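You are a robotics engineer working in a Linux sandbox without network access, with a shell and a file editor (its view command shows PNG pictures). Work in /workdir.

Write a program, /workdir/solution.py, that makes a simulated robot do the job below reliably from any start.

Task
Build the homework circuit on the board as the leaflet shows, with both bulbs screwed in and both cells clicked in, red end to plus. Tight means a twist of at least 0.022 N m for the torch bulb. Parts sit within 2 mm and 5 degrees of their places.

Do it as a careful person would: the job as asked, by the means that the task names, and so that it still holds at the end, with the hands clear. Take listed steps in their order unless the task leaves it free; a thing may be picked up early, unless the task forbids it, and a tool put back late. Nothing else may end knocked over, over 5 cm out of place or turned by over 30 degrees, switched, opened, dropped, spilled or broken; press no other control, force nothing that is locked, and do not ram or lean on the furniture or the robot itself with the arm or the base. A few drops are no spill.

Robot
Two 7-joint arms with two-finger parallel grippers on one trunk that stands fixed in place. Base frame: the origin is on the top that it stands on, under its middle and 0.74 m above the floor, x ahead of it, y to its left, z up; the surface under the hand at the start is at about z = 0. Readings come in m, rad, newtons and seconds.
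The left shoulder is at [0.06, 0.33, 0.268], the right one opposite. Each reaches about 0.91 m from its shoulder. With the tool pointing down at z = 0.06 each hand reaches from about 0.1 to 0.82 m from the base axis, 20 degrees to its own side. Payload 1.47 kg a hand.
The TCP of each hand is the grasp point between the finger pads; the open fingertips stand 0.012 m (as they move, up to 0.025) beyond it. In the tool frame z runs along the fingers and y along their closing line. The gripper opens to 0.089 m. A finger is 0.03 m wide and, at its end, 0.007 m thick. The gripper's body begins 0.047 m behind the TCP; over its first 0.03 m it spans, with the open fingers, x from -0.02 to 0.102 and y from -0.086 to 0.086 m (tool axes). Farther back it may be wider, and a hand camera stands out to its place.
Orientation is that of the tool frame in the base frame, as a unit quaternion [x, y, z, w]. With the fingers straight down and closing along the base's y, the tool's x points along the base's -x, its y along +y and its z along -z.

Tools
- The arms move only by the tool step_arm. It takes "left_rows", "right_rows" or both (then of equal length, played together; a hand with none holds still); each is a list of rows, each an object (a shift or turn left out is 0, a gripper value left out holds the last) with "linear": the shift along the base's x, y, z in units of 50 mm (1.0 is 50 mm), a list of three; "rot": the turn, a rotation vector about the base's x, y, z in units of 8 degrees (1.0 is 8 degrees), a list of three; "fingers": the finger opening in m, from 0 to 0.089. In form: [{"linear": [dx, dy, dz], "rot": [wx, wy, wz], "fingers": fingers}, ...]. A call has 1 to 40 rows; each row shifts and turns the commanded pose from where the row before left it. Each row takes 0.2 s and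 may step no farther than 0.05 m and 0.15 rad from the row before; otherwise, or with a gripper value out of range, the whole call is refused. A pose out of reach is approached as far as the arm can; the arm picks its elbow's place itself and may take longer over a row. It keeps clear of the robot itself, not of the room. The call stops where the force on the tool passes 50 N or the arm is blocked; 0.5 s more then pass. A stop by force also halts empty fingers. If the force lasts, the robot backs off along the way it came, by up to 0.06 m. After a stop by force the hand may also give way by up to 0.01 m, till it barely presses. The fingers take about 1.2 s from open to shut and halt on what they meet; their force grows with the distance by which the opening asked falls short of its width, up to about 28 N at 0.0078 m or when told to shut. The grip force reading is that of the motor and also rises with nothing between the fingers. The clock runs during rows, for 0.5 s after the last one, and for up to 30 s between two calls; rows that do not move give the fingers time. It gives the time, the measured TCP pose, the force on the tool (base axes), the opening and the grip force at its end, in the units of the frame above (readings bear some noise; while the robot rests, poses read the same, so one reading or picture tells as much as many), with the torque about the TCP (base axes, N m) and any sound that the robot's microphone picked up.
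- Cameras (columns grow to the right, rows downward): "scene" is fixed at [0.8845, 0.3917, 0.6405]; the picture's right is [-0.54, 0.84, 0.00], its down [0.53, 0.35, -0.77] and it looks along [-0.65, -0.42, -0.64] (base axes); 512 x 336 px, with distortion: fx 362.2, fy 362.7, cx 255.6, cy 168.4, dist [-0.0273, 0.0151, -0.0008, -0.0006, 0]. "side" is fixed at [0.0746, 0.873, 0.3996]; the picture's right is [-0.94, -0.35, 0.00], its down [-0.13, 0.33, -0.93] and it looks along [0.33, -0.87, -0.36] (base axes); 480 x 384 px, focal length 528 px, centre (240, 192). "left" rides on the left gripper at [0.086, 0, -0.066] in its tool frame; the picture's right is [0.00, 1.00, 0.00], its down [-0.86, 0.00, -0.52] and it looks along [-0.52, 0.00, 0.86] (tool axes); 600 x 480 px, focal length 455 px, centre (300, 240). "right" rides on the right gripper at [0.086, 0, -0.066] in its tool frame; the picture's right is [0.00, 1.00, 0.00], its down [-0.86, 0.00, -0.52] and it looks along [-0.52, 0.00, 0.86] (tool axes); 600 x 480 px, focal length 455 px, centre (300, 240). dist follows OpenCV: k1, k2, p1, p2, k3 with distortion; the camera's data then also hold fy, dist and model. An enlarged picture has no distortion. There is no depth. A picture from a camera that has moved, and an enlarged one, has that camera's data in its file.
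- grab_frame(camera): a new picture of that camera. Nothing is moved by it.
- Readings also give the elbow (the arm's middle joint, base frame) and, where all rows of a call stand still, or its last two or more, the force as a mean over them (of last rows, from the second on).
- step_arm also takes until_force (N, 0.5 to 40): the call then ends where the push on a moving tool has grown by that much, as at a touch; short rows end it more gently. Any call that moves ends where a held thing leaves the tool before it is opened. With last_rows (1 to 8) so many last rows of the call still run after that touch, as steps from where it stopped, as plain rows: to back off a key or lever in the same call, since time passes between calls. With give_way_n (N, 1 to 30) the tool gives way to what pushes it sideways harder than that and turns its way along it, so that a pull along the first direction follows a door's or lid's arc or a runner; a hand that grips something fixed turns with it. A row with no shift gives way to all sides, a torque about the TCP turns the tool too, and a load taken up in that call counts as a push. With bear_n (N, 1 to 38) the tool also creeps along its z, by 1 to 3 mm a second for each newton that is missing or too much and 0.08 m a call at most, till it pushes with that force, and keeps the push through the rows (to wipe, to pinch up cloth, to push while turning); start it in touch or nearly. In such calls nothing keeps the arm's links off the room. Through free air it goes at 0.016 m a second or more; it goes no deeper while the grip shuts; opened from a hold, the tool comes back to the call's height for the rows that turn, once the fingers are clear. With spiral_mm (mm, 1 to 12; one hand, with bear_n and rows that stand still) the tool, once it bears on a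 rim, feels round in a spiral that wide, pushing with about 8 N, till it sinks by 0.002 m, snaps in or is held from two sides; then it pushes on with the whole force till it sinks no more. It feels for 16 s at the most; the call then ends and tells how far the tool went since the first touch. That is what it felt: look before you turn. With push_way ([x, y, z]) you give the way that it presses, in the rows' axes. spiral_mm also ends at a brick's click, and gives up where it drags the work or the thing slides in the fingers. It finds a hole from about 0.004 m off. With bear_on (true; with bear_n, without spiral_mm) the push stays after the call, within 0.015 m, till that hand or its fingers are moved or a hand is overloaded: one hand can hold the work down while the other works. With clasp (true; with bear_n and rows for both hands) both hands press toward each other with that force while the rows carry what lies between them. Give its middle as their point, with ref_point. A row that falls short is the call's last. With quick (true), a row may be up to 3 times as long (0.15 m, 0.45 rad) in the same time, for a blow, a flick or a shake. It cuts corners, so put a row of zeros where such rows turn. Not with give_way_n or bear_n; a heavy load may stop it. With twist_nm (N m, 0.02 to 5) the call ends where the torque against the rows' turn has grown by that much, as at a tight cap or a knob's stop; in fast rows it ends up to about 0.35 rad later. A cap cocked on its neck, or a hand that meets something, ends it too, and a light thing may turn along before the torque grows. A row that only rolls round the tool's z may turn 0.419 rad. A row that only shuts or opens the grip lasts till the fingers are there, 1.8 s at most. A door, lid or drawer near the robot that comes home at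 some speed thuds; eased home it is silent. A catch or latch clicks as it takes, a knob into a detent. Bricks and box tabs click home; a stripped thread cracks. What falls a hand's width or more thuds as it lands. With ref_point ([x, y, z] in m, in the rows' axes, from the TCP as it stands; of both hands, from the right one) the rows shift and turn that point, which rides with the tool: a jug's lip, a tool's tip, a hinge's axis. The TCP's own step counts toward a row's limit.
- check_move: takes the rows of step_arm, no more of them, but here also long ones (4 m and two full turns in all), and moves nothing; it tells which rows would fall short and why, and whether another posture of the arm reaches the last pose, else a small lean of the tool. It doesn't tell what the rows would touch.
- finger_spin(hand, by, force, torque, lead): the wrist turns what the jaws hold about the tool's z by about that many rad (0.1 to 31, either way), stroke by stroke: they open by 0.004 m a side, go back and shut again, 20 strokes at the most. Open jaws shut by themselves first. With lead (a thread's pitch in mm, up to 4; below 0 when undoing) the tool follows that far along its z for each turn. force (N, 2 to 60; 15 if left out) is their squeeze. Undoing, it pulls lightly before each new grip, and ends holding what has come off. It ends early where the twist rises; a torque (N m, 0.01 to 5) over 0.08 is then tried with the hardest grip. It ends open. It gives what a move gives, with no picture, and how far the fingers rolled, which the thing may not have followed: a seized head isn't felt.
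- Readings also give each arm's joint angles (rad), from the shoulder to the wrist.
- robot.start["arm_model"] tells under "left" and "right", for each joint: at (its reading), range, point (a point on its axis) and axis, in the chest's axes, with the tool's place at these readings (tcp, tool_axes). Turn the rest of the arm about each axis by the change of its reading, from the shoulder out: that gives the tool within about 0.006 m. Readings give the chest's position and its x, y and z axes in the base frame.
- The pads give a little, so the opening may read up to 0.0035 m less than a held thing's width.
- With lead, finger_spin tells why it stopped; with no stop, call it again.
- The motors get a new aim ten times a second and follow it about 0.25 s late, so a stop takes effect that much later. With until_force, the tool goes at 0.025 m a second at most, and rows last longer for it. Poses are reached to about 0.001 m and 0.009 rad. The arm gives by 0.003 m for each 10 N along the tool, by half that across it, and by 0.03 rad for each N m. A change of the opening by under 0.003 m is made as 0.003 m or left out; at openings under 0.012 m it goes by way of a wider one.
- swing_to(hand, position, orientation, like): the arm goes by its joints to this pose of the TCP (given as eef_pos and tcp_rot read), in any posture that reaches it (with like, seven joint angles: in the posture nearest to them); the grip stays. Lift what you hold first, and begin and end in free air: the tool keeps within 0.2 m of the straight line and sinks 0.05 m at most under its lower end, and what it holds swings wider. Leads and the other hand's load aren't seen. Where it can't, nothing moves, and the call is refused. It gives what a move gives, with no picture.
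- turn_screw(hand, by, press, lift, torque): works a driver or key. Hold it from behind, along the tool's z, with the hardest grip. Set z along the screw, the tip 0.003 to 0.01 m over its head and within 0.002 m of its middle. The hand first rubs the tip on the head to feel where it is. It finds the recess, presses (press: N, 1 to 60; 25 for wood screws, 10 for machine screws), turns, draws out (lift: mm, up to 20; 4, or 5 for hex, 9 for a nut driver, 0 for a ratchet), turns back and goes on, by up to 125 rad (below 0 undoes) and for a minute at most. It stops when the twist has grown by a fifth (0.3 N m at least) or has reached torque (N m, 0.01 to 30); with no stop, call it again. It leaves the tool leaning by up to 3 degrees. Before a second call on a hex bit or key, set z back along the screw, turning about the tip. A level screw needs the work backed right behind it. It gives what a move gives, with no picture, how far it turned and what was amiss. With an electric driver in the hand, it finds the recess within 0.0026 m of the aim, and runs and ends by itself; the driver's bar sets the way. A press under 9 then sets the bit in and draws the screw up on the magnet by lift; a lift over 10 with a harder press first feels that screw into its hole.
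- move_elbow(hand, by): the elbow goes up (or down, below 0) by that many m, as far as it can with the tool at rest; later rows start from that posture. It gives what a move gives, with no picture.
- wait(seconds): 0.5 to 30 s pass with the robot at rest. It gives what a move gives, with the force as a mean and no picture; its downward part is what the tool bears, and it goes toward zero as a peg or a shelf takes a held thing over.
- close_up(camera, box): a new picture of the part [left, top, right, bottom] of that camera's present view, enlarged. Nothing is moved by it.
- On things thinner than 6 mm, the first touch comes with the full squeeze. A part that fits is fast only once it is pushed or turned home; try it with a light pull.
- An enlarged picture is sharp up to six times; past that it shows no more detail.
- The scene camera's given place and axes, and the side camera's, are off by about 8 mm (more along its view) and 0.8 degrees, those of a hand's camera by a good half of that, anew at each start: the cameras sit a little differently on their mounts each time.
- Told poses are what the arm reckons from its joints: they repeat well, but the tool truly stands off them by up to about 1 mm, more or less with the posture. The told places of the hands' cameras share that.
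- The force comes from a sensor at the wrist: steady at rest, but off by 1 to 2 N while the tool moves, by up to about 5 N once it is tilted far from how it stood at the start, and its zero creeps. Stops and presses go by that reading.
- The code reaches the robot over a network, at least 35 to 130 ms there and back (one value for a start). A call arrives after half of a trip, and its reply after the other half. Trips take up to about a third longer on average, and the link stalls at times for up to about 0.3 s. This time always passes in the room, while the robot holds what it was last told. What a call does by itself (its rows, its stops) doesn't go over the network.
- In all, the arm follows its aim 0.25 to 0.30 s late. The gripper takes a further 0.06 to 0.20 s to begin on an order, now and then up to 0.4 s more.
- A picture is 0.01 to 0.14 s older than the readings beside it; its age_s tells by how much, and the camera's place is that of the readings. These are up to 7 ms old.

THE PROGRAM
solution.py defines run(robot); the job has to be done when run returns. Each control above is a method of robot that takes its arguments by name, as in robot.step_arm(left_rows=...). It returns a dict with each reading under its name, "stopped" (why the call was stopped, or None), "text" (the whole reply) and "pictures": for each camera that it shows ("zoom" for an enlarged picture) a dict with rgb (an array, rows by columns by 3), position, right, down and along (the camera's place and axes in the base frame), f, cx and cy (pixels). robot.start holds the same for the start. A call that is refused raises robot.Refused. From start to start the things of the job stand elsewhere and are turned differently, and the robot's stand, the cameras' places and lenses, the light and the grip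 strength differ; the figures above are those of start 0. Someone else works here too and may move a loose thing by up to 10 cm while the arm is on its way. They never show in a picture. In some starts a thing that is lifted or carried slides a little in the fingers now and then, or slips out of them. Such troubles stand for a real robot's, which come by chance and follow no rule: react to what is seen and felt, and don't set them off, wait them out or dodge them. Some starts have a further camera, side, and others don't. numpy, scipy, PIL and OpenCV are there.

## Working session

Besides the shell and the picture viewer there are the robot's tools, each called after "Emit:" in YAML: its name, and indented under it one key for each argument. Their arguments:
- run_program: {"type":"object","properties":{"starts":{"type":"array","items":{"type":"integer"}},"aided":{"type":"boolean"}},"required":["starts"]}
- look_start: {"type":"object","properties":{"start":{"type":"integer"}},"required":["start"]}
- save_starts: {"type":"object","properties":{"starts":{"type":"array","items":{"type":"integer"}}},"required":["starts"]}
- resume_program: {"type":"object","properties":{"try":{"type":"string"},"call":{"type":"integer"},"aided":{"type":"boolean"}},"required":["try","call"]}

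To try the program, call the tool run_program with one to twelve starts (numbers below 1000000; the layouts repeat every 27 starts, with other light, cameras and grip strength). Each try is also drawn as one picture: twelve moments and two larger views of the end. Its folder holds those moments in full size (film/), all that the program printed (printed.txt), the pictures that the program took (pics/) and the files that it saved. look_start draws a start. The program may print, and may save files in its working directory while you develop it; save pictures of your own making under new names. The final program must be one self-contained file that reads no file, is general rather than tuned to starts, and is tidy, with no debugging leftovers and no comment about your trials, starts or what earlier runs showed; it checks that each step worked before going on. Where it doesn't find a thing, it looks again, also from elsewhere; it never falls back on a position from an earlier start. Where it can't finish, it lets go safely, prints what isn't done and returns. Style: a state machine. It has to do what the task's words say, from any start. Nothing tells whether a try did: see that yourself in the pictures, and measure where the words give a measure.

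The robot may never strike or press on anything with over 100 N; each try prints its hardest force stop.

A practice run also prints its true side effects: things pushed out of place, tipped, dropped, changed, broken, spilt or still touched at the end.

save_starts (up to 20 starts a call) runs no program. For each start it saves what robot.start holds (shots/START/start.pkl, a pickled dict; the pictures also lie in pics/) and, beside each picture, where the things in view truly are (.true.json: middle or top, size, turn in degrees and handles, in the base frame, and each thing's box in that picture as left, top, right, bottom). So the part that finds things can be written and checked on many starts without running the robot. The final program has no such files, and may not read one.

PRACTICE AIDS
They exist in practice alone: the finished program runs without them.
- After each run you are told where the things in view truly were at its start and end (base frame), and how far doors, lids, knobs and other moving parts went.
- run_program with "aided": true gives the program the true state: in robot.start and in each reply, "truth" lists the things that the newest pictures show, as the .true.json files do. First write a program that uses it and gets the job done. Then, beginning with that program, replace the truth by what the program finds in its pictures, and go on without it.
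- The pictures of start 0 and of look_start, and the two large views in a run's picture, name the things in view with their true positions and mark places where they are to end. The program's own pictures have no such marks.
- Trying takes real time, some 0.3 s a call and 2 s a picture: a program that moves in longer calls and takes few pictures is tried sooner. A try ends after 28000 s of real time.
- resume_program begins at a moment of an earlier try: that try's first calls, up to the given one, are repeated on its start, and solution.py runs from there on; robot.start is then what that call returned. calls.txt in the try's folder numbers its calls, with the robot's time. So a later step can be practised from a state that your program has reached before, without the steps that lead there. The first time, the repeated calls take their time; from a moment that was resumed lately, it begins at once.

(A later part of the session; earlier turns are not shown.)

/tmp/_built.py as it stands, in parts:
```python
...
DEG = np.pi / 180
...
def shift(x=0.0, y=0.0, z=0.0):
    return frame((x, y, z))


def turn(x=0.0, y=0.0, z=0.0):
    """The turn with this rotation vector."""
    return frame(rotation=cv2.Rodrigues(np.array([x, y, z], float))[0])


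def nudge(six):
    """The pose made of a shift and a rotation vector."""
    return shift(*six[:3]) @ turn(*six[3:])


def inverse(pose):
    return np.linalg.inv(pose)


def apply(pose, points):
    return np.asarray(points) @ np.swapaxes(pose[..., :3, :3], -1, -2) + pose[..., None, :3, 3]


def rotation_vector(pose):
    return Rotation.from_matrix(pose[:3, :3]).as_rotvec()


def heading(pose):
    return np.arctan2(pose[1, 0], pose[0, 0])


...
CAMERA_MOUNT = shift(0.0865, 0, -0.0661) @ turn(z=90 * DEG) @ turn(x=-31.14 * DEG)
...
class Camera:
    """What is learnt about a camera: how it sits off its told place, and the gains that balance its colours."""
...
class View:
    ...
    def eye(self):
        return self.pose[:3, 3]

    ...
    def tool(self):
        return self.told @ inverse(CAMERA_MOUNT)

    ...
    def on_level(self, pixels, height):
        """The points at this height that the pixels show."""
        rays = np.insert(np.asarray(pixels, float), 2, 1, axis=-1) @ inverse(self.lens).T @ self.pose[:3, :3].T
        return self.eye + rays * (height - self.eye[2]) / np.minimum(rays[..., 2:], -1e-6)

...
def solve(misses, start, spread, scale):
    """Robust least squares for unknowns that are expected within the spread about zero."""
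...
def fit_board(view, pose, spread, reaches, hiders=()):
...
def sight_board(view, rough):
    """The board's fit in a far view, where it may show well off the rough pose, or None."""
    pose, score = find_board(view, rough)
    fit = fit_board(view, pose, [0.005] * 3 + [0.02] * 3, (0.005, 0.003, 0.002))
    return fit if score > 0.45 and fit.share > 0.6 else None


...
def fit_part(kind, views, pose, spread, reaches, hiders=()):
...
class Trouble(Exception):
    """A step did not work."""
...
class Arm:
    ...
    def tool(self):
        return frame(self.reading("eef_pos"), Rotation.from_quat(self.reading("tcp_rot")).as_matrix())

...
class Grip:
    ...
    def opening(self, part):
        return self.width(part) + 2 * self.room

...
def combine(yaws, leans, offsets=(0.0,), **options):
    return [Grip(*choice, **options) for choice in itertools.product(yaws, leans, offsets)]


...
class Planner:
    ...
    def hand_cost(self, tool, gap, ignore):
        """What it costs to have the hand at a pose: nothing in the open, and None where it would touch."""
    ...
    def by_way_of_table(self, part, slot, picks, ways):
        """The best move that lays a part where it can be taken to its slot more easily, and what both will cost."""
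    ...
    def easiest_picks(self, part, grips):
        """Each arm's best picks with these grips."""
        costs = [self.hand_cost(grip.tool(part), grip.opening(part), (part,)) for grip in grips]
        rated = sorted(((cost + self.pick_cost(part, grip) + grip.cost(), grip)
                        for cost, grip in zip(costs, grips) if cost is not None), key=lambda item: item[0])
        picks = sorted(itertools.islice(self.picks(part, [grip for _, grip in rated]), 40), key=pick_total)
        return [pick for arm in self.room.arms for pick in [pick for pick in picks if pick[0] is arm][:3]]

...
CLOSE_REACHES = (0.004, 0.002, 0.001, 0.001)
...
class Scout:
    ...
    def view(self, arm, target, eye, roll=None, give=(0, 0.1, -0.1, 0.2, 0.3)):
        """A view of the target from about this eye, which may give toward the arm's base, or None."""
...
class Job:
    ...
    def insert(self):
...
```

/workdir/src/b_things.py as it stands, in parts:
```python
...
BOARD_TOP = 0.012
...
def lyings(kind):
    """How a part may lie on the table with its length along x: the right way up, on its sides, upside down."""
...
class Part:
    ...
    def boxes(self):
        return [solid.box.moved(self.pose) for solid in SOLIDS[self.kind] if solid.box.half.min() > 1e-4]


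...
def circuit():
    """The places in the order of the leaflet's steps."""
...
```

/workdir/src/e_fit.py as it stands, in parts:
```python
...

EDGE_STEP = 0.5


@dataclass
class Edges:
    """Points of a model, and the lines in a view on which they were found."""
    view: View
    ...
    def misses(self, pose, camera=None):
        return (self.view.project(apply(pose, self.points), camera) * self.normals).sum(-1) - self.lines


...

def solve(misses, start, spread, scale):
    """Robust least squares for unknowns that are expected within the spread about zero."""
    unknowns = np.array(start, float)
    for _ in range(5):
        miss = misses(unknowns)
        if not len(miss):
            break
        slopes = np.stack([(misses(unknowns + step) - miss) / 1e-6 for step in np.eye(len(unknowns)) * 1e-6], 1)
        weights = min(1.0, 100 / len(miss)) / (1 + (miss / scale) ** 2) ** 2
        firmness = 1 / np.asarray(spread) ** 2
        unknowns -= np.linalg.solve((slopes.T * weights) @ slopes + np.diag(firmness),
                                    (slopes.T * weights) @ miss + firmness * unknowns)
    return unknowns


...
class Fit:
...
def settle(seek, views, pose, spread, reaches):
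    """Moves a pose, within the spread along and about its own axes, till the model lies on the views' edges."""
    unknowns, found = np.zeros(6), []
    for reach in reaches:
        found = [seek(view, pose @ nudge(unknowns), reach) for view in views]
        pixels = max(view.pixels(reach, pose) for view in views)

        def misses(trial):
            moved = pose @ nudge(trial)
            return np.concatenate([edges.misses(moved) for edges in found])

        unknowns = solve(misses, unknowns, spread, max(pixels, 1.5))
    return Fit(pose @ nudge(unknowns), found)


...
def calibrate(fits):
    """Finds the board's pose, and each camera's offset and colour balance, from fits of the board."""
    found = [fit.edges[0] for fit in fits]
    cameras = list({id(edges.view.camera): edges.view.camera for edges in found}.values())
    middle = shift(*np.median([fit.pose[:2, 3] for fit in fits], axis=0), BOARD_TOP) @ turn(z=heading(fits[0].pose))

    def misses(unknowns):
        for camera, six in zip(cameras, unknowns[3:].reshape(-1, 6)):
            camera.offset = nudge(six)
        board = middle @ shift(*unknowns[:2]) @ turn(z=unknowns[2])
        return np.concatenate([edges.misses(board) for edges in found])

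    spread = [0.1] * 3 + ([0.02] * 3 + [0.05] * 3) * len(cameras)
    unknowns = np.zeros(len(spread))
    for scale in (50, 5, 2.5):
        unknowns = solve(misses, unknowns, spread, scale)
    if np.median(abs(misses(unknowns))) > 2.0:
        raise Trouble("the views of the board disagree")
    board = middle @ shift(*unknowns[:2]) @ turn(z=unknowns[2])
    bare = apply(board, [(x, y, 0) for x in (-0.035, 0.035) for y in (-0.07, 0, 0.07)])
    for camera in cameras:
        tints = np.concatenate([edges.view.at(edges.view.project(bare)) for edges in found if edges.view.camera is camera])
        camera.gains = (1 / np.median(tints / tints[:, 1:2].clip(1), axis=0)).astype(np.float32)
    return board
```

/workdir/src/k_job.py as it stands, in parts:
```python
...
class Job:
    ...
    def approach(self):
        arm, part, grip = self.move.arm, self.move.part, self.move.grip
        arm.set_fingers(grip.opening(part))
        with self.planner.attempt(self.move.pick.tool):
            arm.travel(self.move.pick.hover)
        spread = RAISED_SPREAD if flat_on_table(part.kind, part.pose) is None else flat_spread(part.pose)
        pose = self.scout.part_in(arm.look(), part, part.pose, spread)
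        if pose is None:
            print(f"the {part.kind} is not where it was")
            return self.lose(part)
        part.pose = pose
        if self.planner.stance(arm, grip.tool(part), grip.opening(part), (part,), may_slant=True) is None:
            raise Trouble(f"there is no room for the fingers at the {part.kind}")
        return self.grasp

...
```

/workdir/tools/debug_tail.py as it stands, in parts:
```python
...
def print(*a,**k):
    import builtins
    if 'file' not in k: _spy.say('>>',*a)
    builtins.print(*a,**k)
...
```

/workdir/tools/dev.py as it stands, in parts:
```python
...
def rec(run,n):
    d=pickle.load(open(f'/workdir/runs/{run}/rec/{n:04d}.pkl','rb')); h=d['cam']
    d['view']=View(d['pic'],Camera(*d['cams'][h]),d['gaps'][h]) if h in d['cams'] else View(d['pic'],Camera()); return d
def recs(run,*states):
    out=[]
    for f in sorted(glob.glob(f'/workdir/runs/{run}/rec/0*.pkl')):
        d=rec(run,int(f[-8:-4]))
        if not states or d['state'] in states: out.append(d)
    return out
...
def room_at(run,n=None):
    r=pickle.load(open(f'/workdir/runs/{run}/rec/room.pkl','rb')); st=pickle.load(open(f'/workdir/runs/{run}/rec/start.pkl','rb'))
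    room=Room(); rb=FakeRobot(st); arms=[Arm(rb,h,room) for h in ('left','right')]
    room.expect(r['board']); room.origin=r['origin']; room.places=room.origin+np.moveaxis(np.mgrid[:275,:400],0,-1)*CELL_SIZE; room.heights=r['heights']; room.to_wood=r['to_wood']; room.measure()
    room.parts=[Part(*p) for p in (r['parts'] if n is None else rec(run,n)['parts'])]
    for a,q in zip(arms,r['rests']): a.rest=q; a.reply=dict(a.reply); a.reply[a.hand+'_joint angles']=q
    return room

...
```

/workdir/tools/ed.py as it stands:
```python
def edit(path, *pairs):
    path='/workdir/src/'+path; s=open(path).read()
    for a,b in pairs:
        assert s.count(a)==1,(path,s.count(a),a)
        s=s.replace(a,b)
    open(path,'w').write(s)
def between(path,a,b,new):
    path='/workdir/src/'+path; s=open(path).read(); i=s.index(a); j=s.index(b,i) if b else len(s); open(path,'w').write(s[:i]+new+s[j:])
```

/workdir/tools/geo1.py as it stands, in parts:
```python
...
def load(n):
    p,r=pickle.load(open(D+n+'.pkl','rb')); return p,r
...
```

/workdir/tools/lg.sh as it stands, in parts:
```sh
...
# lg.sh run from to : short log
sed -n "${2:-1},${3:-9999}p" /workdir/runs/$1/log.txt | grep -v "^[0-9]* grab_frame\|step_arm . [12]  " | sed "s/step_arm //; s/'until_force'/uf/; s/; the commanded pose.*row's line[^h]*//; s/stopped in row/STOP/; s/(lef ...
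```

```bash
cd /workdir && for s in 48 51; do echo "--- $s"; grep -n "== approach\|>>\|   part\|calibrated" runs/025_start$s/log.txt | grep -v "not done" | sed 's/Grip(yaw=/G(/; s/lean=//; s/offset=//; s/, shallow=False//' | cut -c1-190 | head -22; done
```

```text
--- 48
20:   calibrated [0.3138 0.4194 0.012 ] 0.47 [(array([ 4.5,  1.8, -8.3]), array([ 0.02, -0.11, -0.44])), (array([-3.6, -6.6, -6.4]), array([ 0.23,  0.58, -0.26]))] [0.2 0.2 0.2 0.3 0.2 0.3]
48:   calibrated [0.3137 0.4195 0.012 ] -0.47 [(array([ 2.7,  2.9, -8.2]), array([0.14, 0.09, 0.51])), (array([ 8.9, -7.3, -1.1]), array([ 0.12, -0.77,  1.09]))] [0.3 0.4 0.1 0.7 1.  0.8 0.3
50:== approach t=178 switch right G(180, -15, 0.0, room=0.0045) slot cost 1.3 [0.249 0.148 0.008] -> [0.383 0.349 0.02 ]
54:   part switch hits 8/117 sure 0.04 moved [2.1 3.5 0. ] [-0.   0.  10.3] err [-5.9  2.7 -0.5] yaw 98.5/89.0
55:>> the switch is not where it was
65:== approach t=219 switch right G(180, -15, 0.0, room=0.0045) slot cost 1.3 [0.25  0.148 0.008] -> [0.383 0.349 0.02 ]
70:   part switch hits 14/120 sure 0.11 moved [ 0.  -2.6 -0. ] [ 0. -0. -3.] err [ 1.9  0.2 -0.5] yaw 85.3/89.0
71:>> the switch is not where it was
81:== approach t=263 switch right G(180, -15, 0.0, room=0.0045) slot cost 1.3 [0.25  0.149 0.008] -> [0.383 0.349 0.02 ]
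86:   part switch hits 16/120 sure 0.10 moved [ 0.  -0.1 -0. ] [ 0.   0.  -1.4] err [-0.9  0.6 -0.5] yaw 86.8/89.0
87:>> the switch is not where it was
97:== approach t=304 switch right G(180, -15, 0.0, room=0.0045) slot cost 1.3 [0.25  0.149 0.008] -> [0.383 0.349 0.02 ]
102:   part switch hits 13/120 sure 0.11 moved [-0.7 -1.9 -0. ] [-0.  -0.   2.1] err [ 1.1 -0.2 -0.5] yaw 90.5/89.0
103:>> the switch is not where it was
113:== approach t=349 switch right G(180, -15, 0.0, room=0.0045) slot cost 1.3 [0.25  0.149 0.008] -> [0.383 0.349 0.02 ]
118:   part switch hits 14/120 sure 0.11 moved [-0.6 -1.2  0. ] [-0.  -0.   2.1] err [ 0.4 -0.1 -0.5] yaw 90.5/89.0
119:>> the switch is not where it was
129:== approach t=393 switch right G(180, -15, 0.0, room=0.0045) slot cost 1.3 [0.25  0.149 0.008] -> [0.383 0.349 0.02 ]
134:   part switch hits 19/120 sure 0.15 moved [-0.9 -2.8  0. ] [-0.  -0.   7.6] err [ 2.1 -0.2 -0.5] yaw 95.9/89.0
135:>> the switch is not where it was
145:== approach t=435 switch right G(180, -15, 0.0, room=0.0045) slot cost 1.3 [0.25  0.149 0.008] -> [0.383 0.349 0.02 ]
150:   part switch hits 11/120 sure 0.08 moved [-0.5 -0.6 -0. ] [ 0.   0.  -1.3] err [-0.3  0.  -0.5] yaw 87.2/89.0
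--- 51
18:   calibrated [0.3175 0.0191 0.012 ] 1.0 [(array([ 5.3,  1.3, -3.2]), array([ 0.56, -0.38, -1.1 ])), (array([17.2, 12. , -5.7]), array([ 1.23, -2.2 , -0.73]))] [0.2 0.8 0.5 0.5 0.8 1. ]
61:   calibrated [0.3178 0.0192 0.012 ] 0.82 [(array([ 1.7, -2.4, -4. ]), array([ 0.11,  0.02, -0.81])), (array([16.4,  8.4, -5.2]), array([ 0.83, -2.09, -0.61]))] [0.2 1.3 0.6 0.5 0.8 1.  0
71:== approach t=269 switch left G(165, -36, 0.004, room=0.0028) TABLE cost 5.5 [ 0.124 -0.23   0.008] -> [ 0.26  -0.161  0.008]
75:   part switch hits 17/108 sure 0.11 moved [-0.3 -1.  -0. ] [ 0.  -0.  -7.2] err [-24.7 -38.8  -0.5] yaw 53.9/-119.0
76:>> the switch is not where it was
108:== approach t=387 switch left G(180, -15, 0.0, room=0.0045) slot cost 1.4 [ 0.179 -0.169  0.008] -> [ 0.389 -0.05   0.02 ]
113:   part switch hits 105/120 sure 0.88 moved [-1.5  4.7  0. ] [-0.   0.   0.2] err [ 2.3 -1.5 -0.5] yaw 61.6/-119.0
124:   part switch hits 79/98 sure 0.81 moved [ 0.4 -0.2 -0. ] [0. 0. 0.] err [ 2.1  0.1 -0.2] yaw -89.3/91.0
125:   part switch hits 76/98 sure 0.78 moved [ 0.  -0.2 -0.3] [0. 0. 0.] err [ 2.1  0.5 -0.5] yaw -89.3/91.0
129:   part switch hits 79/98 sure 0.81 moved [ 0.4 -0.2 -0. ] [0. 0. 0.] err [ 2.5 -0.1  0.1] yaw -89.2/91.0
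130:   part switch hits 78/98 sure 0.80 moved [-0.2 -0.2 -0.4] [0. 0. 0.] err [ 2.5  0.4 -0.3] yaw -89.2/91.0
142:   part switch hits 111/121 sure 0.92 moved [-0.6 -0.  -0.2] [-0.  0. -0.] err [ 2.8  0.6 -0.9] yaw -89.5/90.0
145:== approach t=444 resistor right G(0, 30, 0.0, room=0.0045) slot cost 1.5 [0.144 0.184 0.008] -> [ 0.283 -0.016  0.02 ]
150:   part resistor hits 16/92 sure 0.15 moved [4.2 3.4 0. ] [ 0.  -0.  -1.1] err [ 4.5 -0.2  0.3] yaw 3.5/-176.0
151:>> the resistor is not where it was
164:== approach t=491 resistor right G(0, 30, 0.0, room=0.0045) slot cost 1.5 [0.145 0.186 0.008] -> [ 0.283 -0.016  0.02 ]
169:   part resistor hits 18/98 sure 0.16 moved [ 3.8  1.7 -0. ] [-0.   0.   0.2] err [ 5.2 -0.1  0.3] yaw 5.3/-176.0
170:>> the resistor is not where it was
180:== approach t=535 resistor right G(0, 30, 0.0, room=0.0045) slot cost 1.5 [0.145 0.186 0.008] -> [ 0.283 -0.016  0.02 ]
185:   part resistor hits 17/98 sure 0.15 moved [3.7 1.6 0. ] [-0.   0.   1.4] err [ 5.1 -0.1  0.3] yaw 6.6/-176.0
186:>> the resistor is not where it was
197:== approach t=576 resistor right G(0, 30, 0.0, room=0.0045) slot cost 1.5 [0.145 0.186 0.008] -> [ 0.283 -0.016  0.02 ]
```

```bash
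cd /workdir && for s in 48 51; do echo "--- $s"; sed -n 1,64p runs/025_start$s/log.txt | grep "board\|calibrated\|==" | cut -c1-330; done; grep -h calibrated runs/02[35]_*/log.txt runs/017_*/log.txt | sed 's/array//g; s/   calibrated//' | awk 'NR%2==0' | cut -c1-230
```

```text
--- 48
== get_bearings t=0
== survey t=17
   board share 1.00 n 238 moved [-2.6  0.8 -8.3] [0.   0.3  0.12]
   board share 1.00 n 240 moved [ 0.8 -2.  -8.5] [-0.05  0.08  0.02]
   board share 1.00 n 238 moved [ 1.7  0.5 -8. ] [-0.   -0.02  0.01]
   board share 1.00 n 237 moved [-1.   1.4 -5.9] [-0.12  0.44  0.29]
   board share 1.00 n 238 moved [ 0.2  1.1 -1.9] [-0.1  -0.34 -0.17]
   board share 1.00 n 239 moved [-0.2 -0.6 -6.5] [-0.32  0.21  0.25]
   calibrated [0.3138 0.4194 0.012 ] 0.47 [(array([ 4.5,  1.8, -8.3]), array([ 0.02, -0.11, -0.44])), (array([-3.6, -6.6, -6.4]), array([ 0.23,  0.58, -0.26]))] [0.2 0.2 0.2 0.3 0.2 0.3]
   board share 0.94 n 195 moved [-0.  -0.9  0.4] [ 0.4   0.09 -0.12]
   board share 0.96 n 218 moved [ 0.2  1.3 -0.3] [-0.28  0.26 -0.09]
   board share 0.97 n 215 moved [-1.2  0.8 -0.1] [-0.18 -0.22 -0.07]
   board share 0.89 n 208 moved [-1.1  6.1  6.9] [ 0.28 -0.07  0.54]
   calibrated [0.3137 0.4195 0.012 ] -0.47 [(array([ 2.7,  2.9, -8.2]), array([0.14, 0.09, 0.51])), (array([ 8.9, -7.3, -1.1]), array([ 0.12, -0.77,  1.09]))] [0.3 0.4 0.1 0.7 1.  0.8 0.3 0.2 0.2 0.7]
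== choose t=177
== approach t=178 switch right Grip(yaw=180, lean=-15, offset=0.0, shallow=False, room=0.0045) slot cost 1.3 [0.249 0.148 0.008] -> [0.383 0.349 0.02 ]
== search t=195
   board share 0.96 n 45 moved [ 2.4 -0.3 -0.7] [0.01 0.01 0.13]
   board share 0.00 n 0 moved [ 0. -0.  0.] [0. 0. 0.]
   board share 1.00 n 49 moved [2.4 0.2 0.2] [ 0.01  0.05 -0.  ]
== choose t=219
--- 51
== get_bearings t=0
== survey t=23
   board share 1.00 n 239 moved [-1.1 -0.2 -3.3] [-0.12 -0.08 -0.05]
   board share 1.00 n 240 moved [-0.1 -0.7 -3.4] [-0.36 -0.11 -0.05]
   board share 1.00 n 239 moved [ 0.2  0.1 -3.1] [-0.11 -0.32 -0.01]
   board share 1.00 n 238 moved [ 0.1  0.8 -3.1] [-0.19 -0.24  0.51]
   board share 1.00 n 239 moved [ 1.  -0.3 -2.2] [ 0.01 -0.35  0.56]
   board share 0.99 n 240 moved [ 1.2  1.8 -3.3] [-0.21 -0.    0.49]
   calibrated [0.3175 0.0191 0.012 ] 1.0 [(array([ 5.3,  1.3, -3.2]), array([ 0.56, -0.38, -1.1 ])), (array([17.2, 12. , -5.7]), array([ 1.23, -2.2 , -0.73]))] [0.2 0.8 0.5 0.5 0.8 1. ]
   board share 0.94 n 196 moved [-1.4 -2.4 -0.8] [ 0.64 -0.25 -0.25]
   board share 0.97 n 199 moved [ 2.7 -2.2  0.7] [-0.07  0.45 -0.14]
   board share 0.95 n 192 moved [-1.1  3.   0. ] [-0.82 -0.69 -0.19]
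   board share 0.08 n 208 moved [2.  0.6 1.6] [-0.33 -0.26  0.84]
   board share 0.14 n 187 moved [-5.9  2.5  5.2] [-0.27  0.21  0.09]
   board share 0.07 n 176 moved [ 3.5  1.9 -2.6] [-0.15  0.05 -0.21]
   board share 0.35 n 199 moved [4.6 0.1 5.6] [ 1.09  1.02 -0.45]
   board share 0.19 n 215 moved [ 5.9 -0.4 -5. ] [0.04 0.17 0.36]
   board share 0.09 n 214 moved [-1.   1.1 -1.4] [-0.12 -0.44  0.53]
   calibrated [0.3178 0.0192 0.012 ] 0.82 [(array([ 1.7, -2.4, -4. ]), array([ 0.11,  0.02, -0.81])), (array([16.4,  8.4, -5.2]), array([ 0.83, -2.09, -0.61]))] [0.2 1.3 0.6 0.5 0.8 1.  0.6 0.8 0.2]
 [0.3142 0.4197 0.012 ] 0.33 [(([-1.4,  3. , -5.6]), ([-0.14, -0.04, -0.27])), (([-0.3,  3.7,  0.7]), ([-0.35, -0.03, -0.05]))] [0.4 0.3 0.3 0.4 0.5 0.4 0.2 0.2 0.2 0.3]
 [0.3159 0.0198 0.012 ] -0.14 [(([ 2.7, -2.2, -4.1]), ([0.58, 0.19, 0.72])), (([ 0.1, -0.2, -0.5]), ([0.02, 0.33, 0.25]))] [0.3 0.6 0.5 0.4 0.5 0.5 0.6 1.  1.6 0.9 1.2 1.6]
 [ 0.3144 -0.0801  0.012 ] -0.43 [(([ 3.9, -1.4,  0.7]), ([ 0.13, -0.43,  0.28])), (([-6.5, -0.1, 10.7]), ([ 0.28, -0.32,  0.3 ]))] [0.4 1.  0.5 0.3 0.6 0.3 1.3 1.1 1.1 0.5 0.6 1.1]
 [ 0.3153 -0.0796  0.012 ] -0.2 [(([ 1. ,  5.6, -6.1]), ([0.32, 0.04, 0.52])), (([ 1.1, -1.2, -1.7]), ([-0.06,  0.05,  0.79]))] [0.5 0.8 0.5 0.2 0.3 0.3 0.7 1.  0.7 0.3 0.4 0.6]
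 [0.3147 0.0702 0.012 ] 0.24 [(([  2.2,   0.8, -10.9]), ([-0.03, -0.02,  0.01])), (([ 1.6, -1.7, -3.3]), ([-0.14,  0.1 , -0.25]))] [0.2 0.3 0.4 0.3 0.3 0.3 0.5 0.4 0.9 0.5 0.7 0.4]
 [ 0.3156 -0.0809  0.012 ] 0.22 [(([-0. ,  0.4, 10.6]), ([-0.31,  0.04,  0.18])), (([ 1.9, -0. , -5.4]), ([ 0.43,  0.24, -0.56]))] [0.3 0.5 0.6 0.7 0.7 1.6 0.6 1.  0.6 1.5 1.1 0.9]
 [0.316 0.52  0.012] -0.03 [(([ 0. , -0.2, -6.8]), ([-0.19,  0.43,  0.42])), (([ 8.7, -5.2,  3.4]), ([ 0.46,  0.03, -0.26]))] [0.3 0.3 0.3 0.4 0.4 0.3 0.2 0.2 0.2]
 [ 0.315  -0.0799  0.012 ] -0.11 [(([-1. , -2.1, -3.6]), ([-0.37,  0.07,  0.13])), (([-1.7,  5.5,  0.8]), ([-0.02,  0.15, -0.22]))] [0.3 0.3 0.3 0.4 0.3 0.6 0.3 0.7 0.6 0.6 0.7 0.5]
 [0.3151 0.0197 0.012 ] -0.18 [(([ 1.7,  0.7, -3.4]), ([-0.29, -0.05,  0.19])), (([ 0.2,  0.4, -5.3]), ([ 0.08,  0.11, -0.02]))] [0.4 0.6 0.5 0.2 0.3 0.4 0.5 0.4 0.9 0.4 0.5 0.4]
 [0.3155 0.0194 0.012 ] 0.08 [(([-3.7, -2. ,  0. ]), ([-0.36,  0.03, -0.59])), (([ 0.9, -5.4, -6.7]), ([-0.16, -0.07,  0.03]))] [0.3 0.7 0.4 0.3 0.4 0.4 0.4 1.3 1.6 0.4 1.5 0.5]
 [ 0.3152 -0.08    0.012 ] -0.07 [(([1.1, 0.5, 1.5]), ([-0.01, -0.2 , -0.05])), (([-3.8,  0.7, -1.4]), ([0.36, 0.12, 0.08]))] [0.5 0.5 0.3 0.4 0.5 0.5 0.6 0.9 1.7 0.7 0.7 0.9]
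 [ 0.3154 -0.0797  0.012 ] -0.1 [(([-2.6, -1.4,  2.6]), ([ 0.02, -0.56, -0.26])), (([ 1.6, -3.8,  3.9]), ([0.29, 0.31, 0.13]))] [0.3 0.2 0.3 0.3 0.5 0.5 0.4 0.3 0.5 0.6 0.5 0.6]
 [0.3157 0.0202 0.012 ] 0.13 [(([ 0.3, -3. , -2.5]), ([-0.03,  0.18,  0.07])), (([-3.1,  2. ,  1.9]), ([ 0.72, -0.53, -0.  ]))] [0.3 0.5 0.3 0.3 0.2 0.4 0.6 0.6 1.3 0.3 0.5 0.3]
 [0.3137 0.4195 0.012 ] -0.47 [(([ 2.7,  2.9, -8.2]), ([0.14, 0.09, 0.51])), (([ 8.9, -7.3, -1.1]), ([ 0.12, -0.77,  1.09]))] [0.3 0.4 0.1 0.7 1.  0.8 0.3 0.2 0.2 0.7]
 [0.3148 0.0196 0.012 ] -0.27 [(([-1.4, -1.1, -1.4]), ([-0.02, -0.66, -0.14])), (([-2.4, -0.8,  5.9]), ([ 0.15,  0.05, -0.18]))] [0.7 1.7 0.9 0.2 0.3 0.4 0.4 3.  1.7 0.2 0.6 0.5]
 [ 0.3149 -0.0804  0.012 ] -0.07 [(([ 0.2,  4.4, -1.4]), ([ 0.11,  0.06, -0.25])), (([ 8. , -2.4,  2. ]), ([0.15, 0.02, 0.44]))] [0.3 0.5 0.3 0.3 0.4 0.3 0.7 0.8 1.3 0.8 0.9 0.8]
 [0.3178 0.0192 0.012 ] 0.82 [(([ 1.7, -2.4, -4. ]), ([ 0.11,  0.02, -0.81])), (([16.4,  8.4, -5.2]), ([ 0.83, -2.09, -0.61]))] [0.2 1.3 0.6 0.5 0.8 1.  0.6 0.8 0.2]
 [ 0.3142 -0.0805  0.012 ] 0.01 [(([ 1.6, -1.6, -8.4]), ([ 0.15, -0.09, -0.16])), (([ 1.7,  2.2, -1.8]), ([-0.27, -0.04,  0.13]))] [0.2 0.3 0.2 0.4 0.4 0.4 0.4 0.3 0.7 0.4 0.5 0.5]
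 [0.3153 0.0199 0.012 ] -0.15 [(([-0.6,  2. ,  5.9]), ([-0.15,  0.06, -0.19])), (([-0.6,  1.1,  7.6]), ([-0.35,  0.21, -0.36]))] [0.3 1.  0.7 0.4 0.4 0.6 0.5 0.8 0.7 0.9 1.3 2.2]
 [0.3144 0.02   0.012 ] -0.17 [(([ 1.8, -1. , -0.5]), ([ 0.52, -0.71,  0.66])), (([-2.8, -4.8, -9.5]), ([-0.43,  0.03, -0.06]))] [0.4 0.3 0.3 0.2 0.2 0.3 0.5 1.3 1.5 0.2 0.5 0.5]
 [0.3152 0.4208 0.012 ] -0.06 [(([ 1. , -1.1,  6.2]), ([-0.47,  0.2 , -0.1 ])), (([-1.6, -2.1, -1.4]), ([ 0.41,  0.01, -0.04]))] [0.4 0.4 0.4 0.5 0.5 0.4 0.3 0.3 0.3]
 [0.3145 0.0705 0.012 ] -0.08 [(([-5.3,  2.5, -3.6]), ([-0.12, -0.5 ,  0.01])), (([2.5, 3.5, 9.5]), ([ 0.39, -0.25,  0.11]))] [0.2 0.4 0.3 0.2 0.1 0.3 0.5 0.8 0.6 0.7 0.3 0.8]
 [ 0.3148 -0.0806  0.012 ] 0.09 [(([ 0.5,  0.5, -1. ]), ([ 0.02,  0.32, -0.29])), (([ 2.1, -3.5,  8. ]), ([-0.05,  0.54,  0.26]))] [0.5 0.8 0.3 0.5 0.6 0.8 0.8 0.6 1.  0.8 1.3 0.8]
 [0.2646 0.0207 0.012 ] 0.06 [(([-2.3,  0.1, -0.9]), ([-0.16,  0.04, -0.22])), (([ 1.8,  7.6, -3.9]), ([ 0.15, -0.22, -0.17]))] [0.2 0.5 0.3 0.4 0.3 0.4 0.5 1.1 0.5 0.4 0.6 1. ]
 [0.3147 0.0202 0.012 ] 0.05 [(([-0.6, -0.5,  0.2]), ([-0.05,  0.34,  0.43])), (([-0. ,  1.8, -5.5]), ([ 0.49, -0.15, -0.1 ]))] [0.5 1.  0.3 0.2 0.5 0.7 0.4 0.6 0.7 0.9 1.1 0.6]
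 [ 0.3155 -0.0797  0.012 ] -0.13 [(([ 3.8,  1.3, -6.2]), ([-0.38,  0.13,  0.02])), (([1.7, 1.6, 3.8]), ([ 0.23,  0.18, -0.04]))] [0.3 0.2 0.2 0.2 0.2 0.2 0.2 0.4 0.5 0.4 0.4 0.3]
 [ 0.3154 -0.0797  0.012 ] -0.06 [(([ -0.8,   5.9, -10.5]), ([-0.19,  0.15,  0.11])), (([6.8, 3.1, 0. ]), ([-0.05, -0.37,  0.32]))] [0.3 0.3 0.3 0.2 0.3 0.3 0.4 0.6 0.5 0.2 0.3 0.5]
 [ 0.3148 -0.0794  0.012 ] -0.47 [(([-2.9, -0.3,  3.6]), ([0.08, 0.5 , 0.24])), (([-1.2, -2.2, -5.9]), ([-0.35,  0.69, -0.13]))] [0.3 0.4 0.3 0.4 0.4 0.4 0.5 0.5 0.8 1.  1.5 1.1]
 [0.3154 0.019  0.012 ] 0.01 [(([-3.6, -1.2, -0.9]), ([-0.32,  0.26,  0.31])), (([ 0.6, -4.6, -2. ]), ([-0.22, -0.07, -0.11]))] [0.2 0.4 0.4 0.5 0.6 0.3 0.3 1.3 1.1 0.4 0.5 0.4]
 [0.315  0.0209 0.012 ] 0.01 [(([-1.8, -0.2,  2.5]), ([-0.27,  0.01, -0.27])), (([-0.6,  1.8, -0.2]), ([-0.13, -0.22, -0.09]))] [0.4 0.7 0.5 0.3 0.4 0.4 0.3 0.5 0.5 1.2 1.3 0.4]
 [0.315  0.0699 0.012 ] -0.04 [(([1.7, 2.5, 3.1]), ([0.13, 0.26, 0.29])), (([-0.9,  1.3,  2.1]), ([ 0.36, -0.27, -0.78]))] [0.3 0.4 0.3 0.1 0.2 0.4 0.4 0.7 0.7 0.8 0.3 1. ]
 [0.2644 0.0696 0.012 ] -0.08 [(([ 2.3,  0.6, -1.9]), ([-0.13,  0.26,  0.29])), (([2.7, 1.4, 7.4]), ([-0.25, -0.24,  0.18]))] [0.3 0.4 0.3 0.5 0.4 0.9 0.6 0.8 0.7 0.9 1.  0.4]
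```

```bash
cd /workdir && cat > tools/caldata.py <<'E'
import sys; sys.path.insert(0,'/workdir/tools')
from dev import *
out={}
for d in sorted(glob.glob('/workdir/runs/017_*')+glob.glob('/workdir/runs/023_*')+glob.glob('/workdir/runs/025_*')):
    run=d.split('/')[-1]; R=recs(run,'survey','align'); last=recs(run,'approach')[0]
    board=last['board']; true=shift(round(board[0,3]/0.005)*0.005 if abs(board[0,3]-0.315)>0.02 else 0.315,round(board[1,3]/0.01)*0.01,BOARD_TOP)
    far,near,al=[],[],[]
    for r in R:
        if r['cam'] not in('left','right'): continue
        v=View(r['pic'],Camera(),r['gaps'][r['cam']]); c=v.on_level([[300,240]],BOARD_TOP)[0]
        if r['state']=='survey':
            if np.linalg.norm(c[:2]-board[:2,3])>0.02 or (v.eye[2]>0.3 and sum(f[0]==r['cam'] for f in far)>=3): continue
            f=sight_board(v,board)
            if f is None: print(run,'no sight',r['n'],v.eye[2]); continue
            (far if v.eye[2]>0.3 else near).append((r['cam'],f))
        else:
            v=View(r['pic'],Camera(*last['cams'][r['cam']]),r['gaps'][r['cam']])
            hid=[b for k,p in r['parts']+[(r['part'][0],v.tool@r['hold'])] for b in Part(k,p).boxes()]
            f=fit_board(v,board,[0.004]*3+[0.02]*3,CLOSE_REACHES,hid)
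            if f.share>0.7:
                h=fit_part(r['part'][0],[v],v.tool@r['hold'],np.array([.003,.003,.00003,.0005,.0005,.0005]),(0.003,0.002,0.001))
                al.append((r['cam'],v.told,inverse(v.pose)@f.pose,inverse(v.pose)@h.pose,r['part'][0],r['grip']))
    for _,f in far+near: f.edges[0].view.rgb=f.edges[0].view.rgb[::1]
    out[run]=dict(true=true,far=[(h,f.pose,f.edges[0].points,f.edges[0].normals,f.edges[0].lines,f.edges[0].view.told,f.edges[0].view.lens) for h,f in far],near=[(h,f.pose,f.edges[0].points,f.edges[0].normals,f.edges[0].lines,f.edges[0].view.told,f.edges[0].view.lens) for h,f in near],al=al,old=(board,{h:c[0] for h,c in last['cams'].items()}))
    print(run,len(far),len(near),len(al),true[:2,3],flush=True)
pickle.dump(out,open('/workdir/viz/cal.pkl','wb'))
E
timeout 570 python tools/caldata.py 2>&1 | tail -50
```

```text
023_start28 1 1 6 [0.315 0.42 ]
023_start29 6 6 26 [0.315 0.02 ]
023_start31 no sight 104 0.1817
023_start31 no sight 107 0.1823
023_start31 no sight 110 0.1822
023_start31 1 3 28 [ 0.315 -0.08 ]
023_start32 no sight 87 0.1817
023_start32 no sight 91 0.1813
023_start32 no sight 95 0.1811
023_start32 1 3 26 [ 0.315 -0.08 ]
023_start37 no sight 92 0.1823
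023_start37 no sight 95 0.1822
023_start37 no sight 98 0.1826
023_start37 6 3 24 [0.315 0.07 ]
023_start40 no sight 85 0.1819
023_start40 no sight 89 0.1822
023_start40 no sight 93 0.182
023_start40 6 3 26 [ 0.315 -0.08 ]
023_start41 no sight 78 0.182
023_start41 no sight 81 0.1821
023_start41 no sight 84 0.1821
023_start41 6 0 20 [0.315 0.52 ]
023_start42 no sight 103 0.1822
023_start42 6 5 4 [ 0.315 -0.08 ]
025_start43 no sight 88 0.1821
025_start43 no sight 104 0.1827
025_start43 6 4 1 [0.315 0.02 ]
025_start44 1 6 16 [0.315 0.02 ]
025_start45 6 6 26 [ 0.315 -0.08 ]
025_start46 no sight 105 0.1823
025_start46 4 5 6 [ 0.315 -0.08 ]
025_start47 6 6 2 [0.315 0.02 ]
025_start48 no sight 81 0.1819
025_start48 no sight 84 0.1819
025_start48 no sight 87 0.1818
025_start48 1 1 0 [0.315 0.42 ]
025_start49 6 6 26 [0.315 0.02 ]
025_start50 no sight 85 0.1819
025_start50 6 5 26 [ 0.315 -0.08 ]
025_start51 1 9 2 [0.315 0.02 ]
025_start52 no sight 88 0.1819
025_start52 no sight 92 0.1827
025_start52 no sight 96 0.1826
025_start52 no sight 105 0.1819
025_start52 6 2 26 [ 0.315 -0.08 ]
025_start53 6 6 26 [0.315 0.02 ]
025_start54 no sight 102 0.1821
025_start54 no sight 105 0.1816
025_start54 no sight 109 0.1818
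025_start54 6 3 26 [0.315 0.02 ]
```

```bash
cd /workdir && cat > tools/caldata.py <<'E'
import sys; sys.path.insert(0,'/workdir/tools')
from dev import *
out={}
pack=lambda h,f:(h,f.pose,f.edges[0].points,f.edges[0].normals,f.edges[0].lines,f.edges[0].view.told,f.edges[0].view.lens)
for d in sorted(glob.glob('/workdir/runs/017_*')+glob.glob('/workdir/runs/023_*')+glob.glob('/workdir/runs/025_*')):
    run=d.split('/')[-1]; last=recs(run,'approach')[0]
    board=last['board']; true=shift(round(board[0,3]/0.005)*0.005 if abs(board[0,3]-0.315)>0.02 else 0.315,round(board[1,3]/0.01)*0.01,BOARD_TOP)
    far,near,al=[],[],[]; L=open(d+'/log.txt').read().split('== choose')[0].split('\n')
    for a,b in zip(L,L[1:]):
        if b.startswith('   board') and 'grab_frame' in a:
            r=rec(run,int(a.split()[0])); v=View(r['pic'],Camera(),r['gaps'][r['cam']])
            if v.eye[2]>0.3: f=sight_board(v,board)
            else:
                f=max((fit_board(v,true@shift(x,y),[0.01]*3+[0.02]*3,(0.005,0.004,0.003,0.002,0.001,0.001)) for x,y in((0,0),(.004,0),(-.004,0),(0,.004),(0,-.004))),key=lambda f:f.share)
            if f is None or f.share<0.6: print(run,'no sight',r['n'],v.eye[2]); continue
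            (far if v.eye[2]>0.3 else near).append(pack(r['cam'],f))
    for r in recs(run,'align'):
            v=View(r['pic'],Camera(*last['cams'][r['cam']]),r['gaps'][r['cam']])
            hid=[b for k,p in r['parts']+[(r['part'][0],v.tool@r['hold'])] for b in Part(k,p).boxes()]
            f=fit_board(v,board,[0.004]*3+[0.02]*3,CLOSE_REACHES,hid)
            if f.share>0.7:
                h=fit_part(r['part'][0],[v],v.tool@r['hold'],np.array([.003,.003,.00003,.0005,.0005,.0005]),(0.003,0.002,0.001))
                al.append((r['cam'],v.told,inverse(v.pose)@f.pose,inverse(v.pose)@h.pose,r['part'][0],r['grip']))
    out[run]=dict(true=true,far=far,near=near,al=al,old=(board,{h:c[0] for h,c in last['cams'].items()}))
    print(run,len(far),len(near),len(al),true[:2,3],flush=True)
pickle.dump(out,open('/workdir/viz/cal.pkl','wb'))
E
timeout 570 python tools/caldata.py 2>&1 | tr '\n' ';'
```

```text
017_start1 6 3 6 [0.315 0.42 ];017_start10 6 6 24 [0.315 0.07 ];017_start11 6 6 26 [ 0.315 -0.08 ];017_start12 6 6 26 [0.265 0.02 ];017_start2 6 6 6 [0.315 0.02 ];017_start3 6 6 26 [ 0.315 -0.08 ];017_start4 6 6 29 [ 0.315 -0.08 ];017_start5 6 6 22 [ 0.315 -0.08 ];017_start6 6 6 25 [0.315 0.02 ];017_start7 6 6 26 [0.315 0.02 ];017_start8 6 6 26 [0.315 0.07 ];017_start9 6 6 26 [0.265 0.07 ];023_start28 6 4 6 [0.315 0.42 ];023_start29 6 6 26 [0.315 0.02 ];023_start31 6 6 28 [ 0.315 -0.08 ];023_start32 6 6 26 [ 0.315 -0.08 ];023_start37 6 6 24 [0.315 0.07 ];023_start40 6 6 26 [ 0.315 -0.08 ];023_start41 6 3 20 [0.315 0.52 ];023_start42 6 6 4 [ 0.315 -0.08 ];025_start43 6 6 1 [0.315 0.02 ];025_start44 6 6 16 [0.315 0.02 ];025_start45 6 6 26 [ 0.315 -0.08 ];025_start46 6 6 6 [ 0.315 -0.08 ];025_start47 6 6 2 [0.315 0.02 ];025_start48 6 4 0 [0.315 0.42 ];025_start49 6 6 26 [0.315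 0.02 ];025_start50 6 6 26 [ 0.315 -0.08 ];025_start51 6 9 2 [0.315 0.02 ];025_start52 6 6 26 [ 0.315 -0.08 ];025_start53 6 6 26 [0.315 0.02 ];025_start54 6 6 26 [0.315 0.02 ];
```

```bash
cd /workdir && cat > tools/calexp.py <<'E'
import sys; sys.path.insert(0,'/workdir/tools')
from dev import *
D=pickle.load(open('/workdir/viz/cal.pkl','rb'))
def cal(fits,mount,view,px,tilt=0):
    middle=shift(*np.median([f[1][:2,3] for f in fits],axis=0),BOARD_TOP)@turn(z=heading(fits[0][1]))
    n=len(fits); spread=np.array([0.1]*3+mount*2+view*n); u=np.zeros(len(spread)); H={'left':0,'right':1}
    def miss(u,i):
        h,_,P,N,Ls,told,lens=fits[i]; b=middle@shift(*u[:2])@turn(z=u[2])
        pose=told@inverse(CAMERA_MOUNT)@nudge(u[15+6*i:21+6*i])@CAMERA_MOUNT@nudge(u[3+6*H[h]:9+6*H[h]])
        r=(apply(b,P)-pose[:3,3])@pose[:3,:3]@lens.T
        return (r[:,:2]/r[:,2:]*N).sum(-1)-Ls
    for scale in (50,50,5,2,1,1):
        A=np.diag(1/spread**2); g=u/spread**2
        for i,f in enumerate(fits):
            idx=[0,1,2,*range(3+6*H[f[0]],9+6*H[f[0]]),*range(15+6*i,21+6*i)]; m=miss(u,i); J=np.zeros((len(m),len(u)))
            for k in idx: e=np.zeros(len(u)); e[k]=1e-6; J[:,k]=(miss(u+e,i)-m)/1e-6
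            w=1/px**2/(1+(m/scale)**2)**2; A+=(J.T*w)@J; g+=(J.T*w)@m
        u-=np.linalg.solve(A,g)
    return middle@shift(*u[:2])@turn(z=u[2]),{h:nudge(u[3+6*i:9+6*i]) for h,i in H.items()},u[15:].reshape(-1,6)
def score(res,show=False):
    B,A,Y=[],[],[]
    for run,d in D.items():
        b,off=res[run][:2]; e=inverse(d['true'])@b; B.append([*e[:2,3]*1000,heading(e)/DEG])
        a=[np.append((told@off[h]@cb-d['true'])[:3,3]*1000,(CAMERA_MOUNT@off[h]@cp)[1,3]*1000) for h,told,cb,cp,k,g in d['al']]
        A+=a
        if show: print(run,np.array(B[-1]).round(2),[np.append(o[:3,3]*1000,rotation_vector(o)/DEG).round(1) for o in off.values()],np.sqrt(np.mean(np.square(a),0)).round(1) if a else '')
    A=np.array(A); B=np.array(B); rms=lambda x:np.sqrt((x*x).mean(0)).round(2)
    return 'board %s max %s | align %s p99 %s mean %s'%(rms(B),abs(B).max(0).round(1),rms(A),np.percentile(abs(A),99,axis=0).round(1),A.mean(0).round(2))
if __name__=='__main__':
    print('old',score({r:d['old'] for r,d in D.items()}))
    M=[.0035,.0035,.0055]+[.4*DEG]*3
    for vt,vr,px in ((.0005,.1,1),(.0005,.2,1),(.0005,.2,3),(.001,.2,1),(.0005,.1,3),(.0005,.2,0.5)):
        V=[vt]*3+[vr*DEG]*3
        for name,sel in(('far',lambda d:d['far']),('all',lambda d:d['far']+d['near'])):
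            res={r:cal(sel(d),M,V,px) for r,d in D.items()}
            u=np.concatenate([x[2] for x in res.values()])
            print(vt,vr,px,name,score(res),'views',(u.std(0)*([1000]*3+[1/DEG]*3)).round(2),flush=True)
E
timeout 570 python tools/calexp.py
```

```text
old board [0.71 0.48 0.24] max [2.8 1.  0.8] | align [0.75 0.73 0.46 0.38] p99 [2.1 2.  1.3 1.5] mean [-0.07 -0.01 -0.04  0.03]
0.0005 0.1 1 far board [0.66 0.58 0.21] max [1.7 1.  0.5] | align [0.88 0.81 0.52 0.75] p99 [2.3 2.2 1.5 2.1] mean [-0.01  0.01  0.01  0.03] views [0.18 0.18 0.09 0.04 0.05 0.02]
0.0005 0.1 1 all board [0.5  0.35 0.12] max [1.2 0.8 0.3] | align [0.67 0.66 0.35 0.2 ] p99 [1.8 1.5 1.  0.6] mean [-0.05 -0.01 -0.02 -0.01] views [0.34 0.34 0.21 0.05 0.05 0.03]
0.0005 0.2 1 far board [0.62 0.52 0.21] max [1.6 1.  0.5] | align [0.87 0.81 0.51 0.74] p99 [2.3 2.3 1.4 2.1] mean [-0.01  0.01  0.02  0.02] views [0.09 0.07 0.07 0.06 0.07 0.03]
0.0005 0.2 1 all board [0.44 0.32 0.14] max [1.  0.8 0.4] | align [0.67 0.67 0.35 0.2 ] p99 [1.7 1.5 1.  0.6] mean [-0.05 -0.01 -0.02 -0.  ] views [0.3  0.28 0.19 0.08 0.07 0.04]
0.0005 0.2 3 far board [0.67 0.59 0.21] max [1.8 1.  0.5] | align [1.19 1.04 0.81 1.24] p99 [3.2 3.  2.3 3.4] mean [ 0.02  0.03 -0.12 -0.08] views [0.06 0.06 0.03 0.06 0.06 0.03]
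0.0005 0.2 3 all board [0.5  0.35 0.16] max [1.2 0.8 0.4] | align [0.68 0.67 0.36 0.22] p99 [1.8 1.5 1.  0.6] mean [-0.05 -0.01 -0.03 -0.  ] views [0.21 0.21 0.09 0.08 0.07 0.03]
0.001 0.2 1 far board [0.62 0.53 0.21] max [1.6 1.  0.5] | align [0.89 0.83 0.52 0.77] p99 [2.4 2.3 1.5 2.2] mean [-0.01  0.01  0.01  0.02] views [0.22 0.2  0.14 0.05 0.05 0.03]
0.001 0.2 1 all board [0.47 0.33 0.14] max [1.1 0.7 0.4] | align [0.67 0.67 0.35 0.23] p99 [1.7 1.5 1.  0.6] mean [-0.05 -0.01 -0.02 -0.01] views [0.37 0.37 0.27 0.06 0.06 0.03]
0.0005 0.1 3 far board [0.68 0.6  0.21] max [1.8 1.  0.5] | align [1.2  1.04 0.82 1.24] p99 [3.1 2.9 2.3 3.4] mean [ 0.03  0.03 -0.12 -0.07] views [0.13 0.15 0.07 0.04 0.04 0.02]
0.0005 0.1 3 all board [0.53 0.39 0.15] max [1.3 0.8 0.4] | align [0.67 0.67 0.36 0.22] p99 [1.8 1.5 1.  0.6] mean [-0.05 -0.01 -0.03 -0.  ] views [0.27 0.29 0.12 0.04 0.04 0.02]
0.0005 0.2 0.5 far board [0.55 0.46 0.2 ] max [1.2 0.9 0.5] | align [0.75 0.74 0.43 0.49] p99 [2.  1.9 1.2 1.3] mean [-0.03 -0.01  0.1   0.1 ] views [0.13 0.09 0.12 0.07 0.07 0.04]
0.0005 0.2 0.5 all board [0.42 0.31 0.13] max [0.9 0.7 0.3] | align [0.67 0.67 0.35 0.2 ] p99 [1.7 1.5 1.  0.6] mean [-0.05 -0.01 -0.01  0.01] views [0.33 0.32 0.25 0.08 0.08 0.04]
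```

```bash
cd /workdir && python - <<'E'
import sys; sys.path.insert(0,'tools')
from ed import *
edit('e_fit.py',('''def solve(misses, start, spread, scale):
    """Robust least squares for unknowns that are expected within the spread about zero."""''','''def solve(misses, start, spread, scale, weight):
    """Robust least squares for unknowns that are expected within the spread about zero."""'''),
('''        weights = min(1.0, 100 / len(miss)) / (1''','''        weights = weight / (1'''),
('''        unknowns = solve(misses, unknowns, spread, max(pixels, 1.5))
''','''        count = sum(len(edges.lines) for edges in found)
        unknowns = solve(misses, unknowns, spread, max(pixels, 1.5), 100 / max(count, 100))
'''),
('''EDGE_STEP = 0.5
''','''EDGE_STEP = 0.5

# How far a hand's camera may sit off its mount, and the hand off its told pose.
MOUNT_SPREAD = [0.0035, 0.0035, 0.0055] + [0.4 * DEG] * 3
HAND_SPREAD = [0.0005] * 3 + [0.15 * DEG] * 3
'''))
between('e_fit.py','''    def misses(unknowns):
        for camera, six in zip(cameras''','''    bare = apply(board''','''    def misses(unknowns):
        board, sixes = middle @ shift(*unknowns[:2]) @ turn(z=unknowns[2]), unknowns[3:].reshape(-1, 6)
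        for camera, six in zip(cameras, sixes):
            camera.offset = nudge(six)
        return np.concatenate([edges.misses(board, edges.view.tool @ nudge(six) @ CAMERA_MOUNT @ edges.view.camera.offset)
                               for edges, six in zip(found, sixes[len(cameras):])])

    spread = [0.1] * 3 + MOUNT_SPREAD * len(cameras) + HAND_SPREAD * len(found)
    unknowns = np.zeros(len(spread))
    for scale in (50, 1.5):
        unknowns = solve(misses, unknowns, spread, scale, 4)
    misses(unknowns)
    if abs(unknowns / spread).max() > 7:
        raise Trouble("the views of the board disagree")
    board = middle @ shift(*unknowns[:2]) @ turn(z=unknowns[2])
''')
edit('k_job.py',('''            print(f"the {part.kind} is not where it was")
''','''            print(f"the {part.kind} is not where it was")
            self.planner.failures.append(self.move.pick.tool)
'''))
E
cat > /tmp/t.py <<'E'
import sys; sys.path.insert(0,'/workdir/tools')
from dev import *
D=pickle.load(open('/workdir/viz/cal.pkl','rb'))
import calexp
res={}; mx=[]
_s=solve
def solve(m,u,sp,*a):
    r=_s(m,u,sp,*a); mx.append(abs(r/sp).max()); return r
import dev; dev.solve=solve
t=time.time()
for run,d in D.items():
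    cams={'left':Camera(),'right':Camera()}; fits=[]
    for h,pose,P,N,L,told,lens in d['far']+d['near']:
        v=View(dict(rgb=np.full((480,600,3),100),position=told[:3,3],right=told[:3,0],down=told[:3,1],along=told[:3,2],f=lens[0,0],cx=lens[0,2]+.5,cy=lens[1,2]+.5),cams[h])
        fits.append(Fit(pose,[Edges(v,P,N,L,len(P))]))
    res[run]=(calibrate(fits),{h:c.offset for h,c in cams.items()})
print((time.time()-t)/len(D),calexp.score(res),np.round(mx[1::2],1))
run='025_start47'
n=recs(run,'approach')[3]['n']; room=room_at(run,n); P=Planner(room)
part=[p for p in room.parts if p.kind=='resistor'][0]; print(part.pose)
picks=P.easiest_picks(part,combine((90,270),(45,-45)))
print([(a.hand,g,s.cost) for a,g,s in picks])
for g in combine((90,270),(45,-45)): print(g,P.hand_cost(g.tool(part),g.opening(part),(part,)),g.tool(part)[:3,3],g.opening(part))
print(P.by_way_of_table(part,circuit()[1],picks,lyings('resistor')[:1]))
E
python /tmp/t.py
```

```text
0.4506874606013298 board [0.43 0.32 0.12] max [1.  0.7 0.3] | align [0.67 0.66 0.35 0.2 ] p99 [1.8 1.5 1.  0.6] mean [-0.05 -0.01 -0.02  0.  ] [1.1 1.7 1.5 2.1 1.4 1.1 2.  1.8 1.8 1.4 1.5 1.4 1.7 1.8 2.  1.6 1.9 2.  1.6 1.6 1.  1.9 1.4 1.3 1.7 6.9 2.1 2.2 3.3 1.5 1.7 1.7]
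[[-1.    -0.    -0.     0.46 ]
 [ 0.    -0.    -1.     0.08 ]
 [ 0.    -1.     0.     0.009]
 [ 0.     0.     0.     1.   ]]
[]
Grip(yaw=90, lean=45, offset=0.0, shallow=False, room=0.0045) None [0.46  0.074 0.03 ] 0.059000000000000004
Grip(yaw=90, lean=-45, offset=0.0, shallow=False, room=0.0045) None [0.46  0.086 0.03 ] 0.059000000000000004
Grip(yaw=270, lean=45, offset=0.0, shallow=False, room=0.0045) None [0.46  0.086 0.03 ] 0.059000000000000004
Grip(yaw=270, lean=-45, offset=0.0, shallow=False, room=0.0045) None [0.46  0.074 0.03 ] 0.059000000000000004
(None, inf)
```

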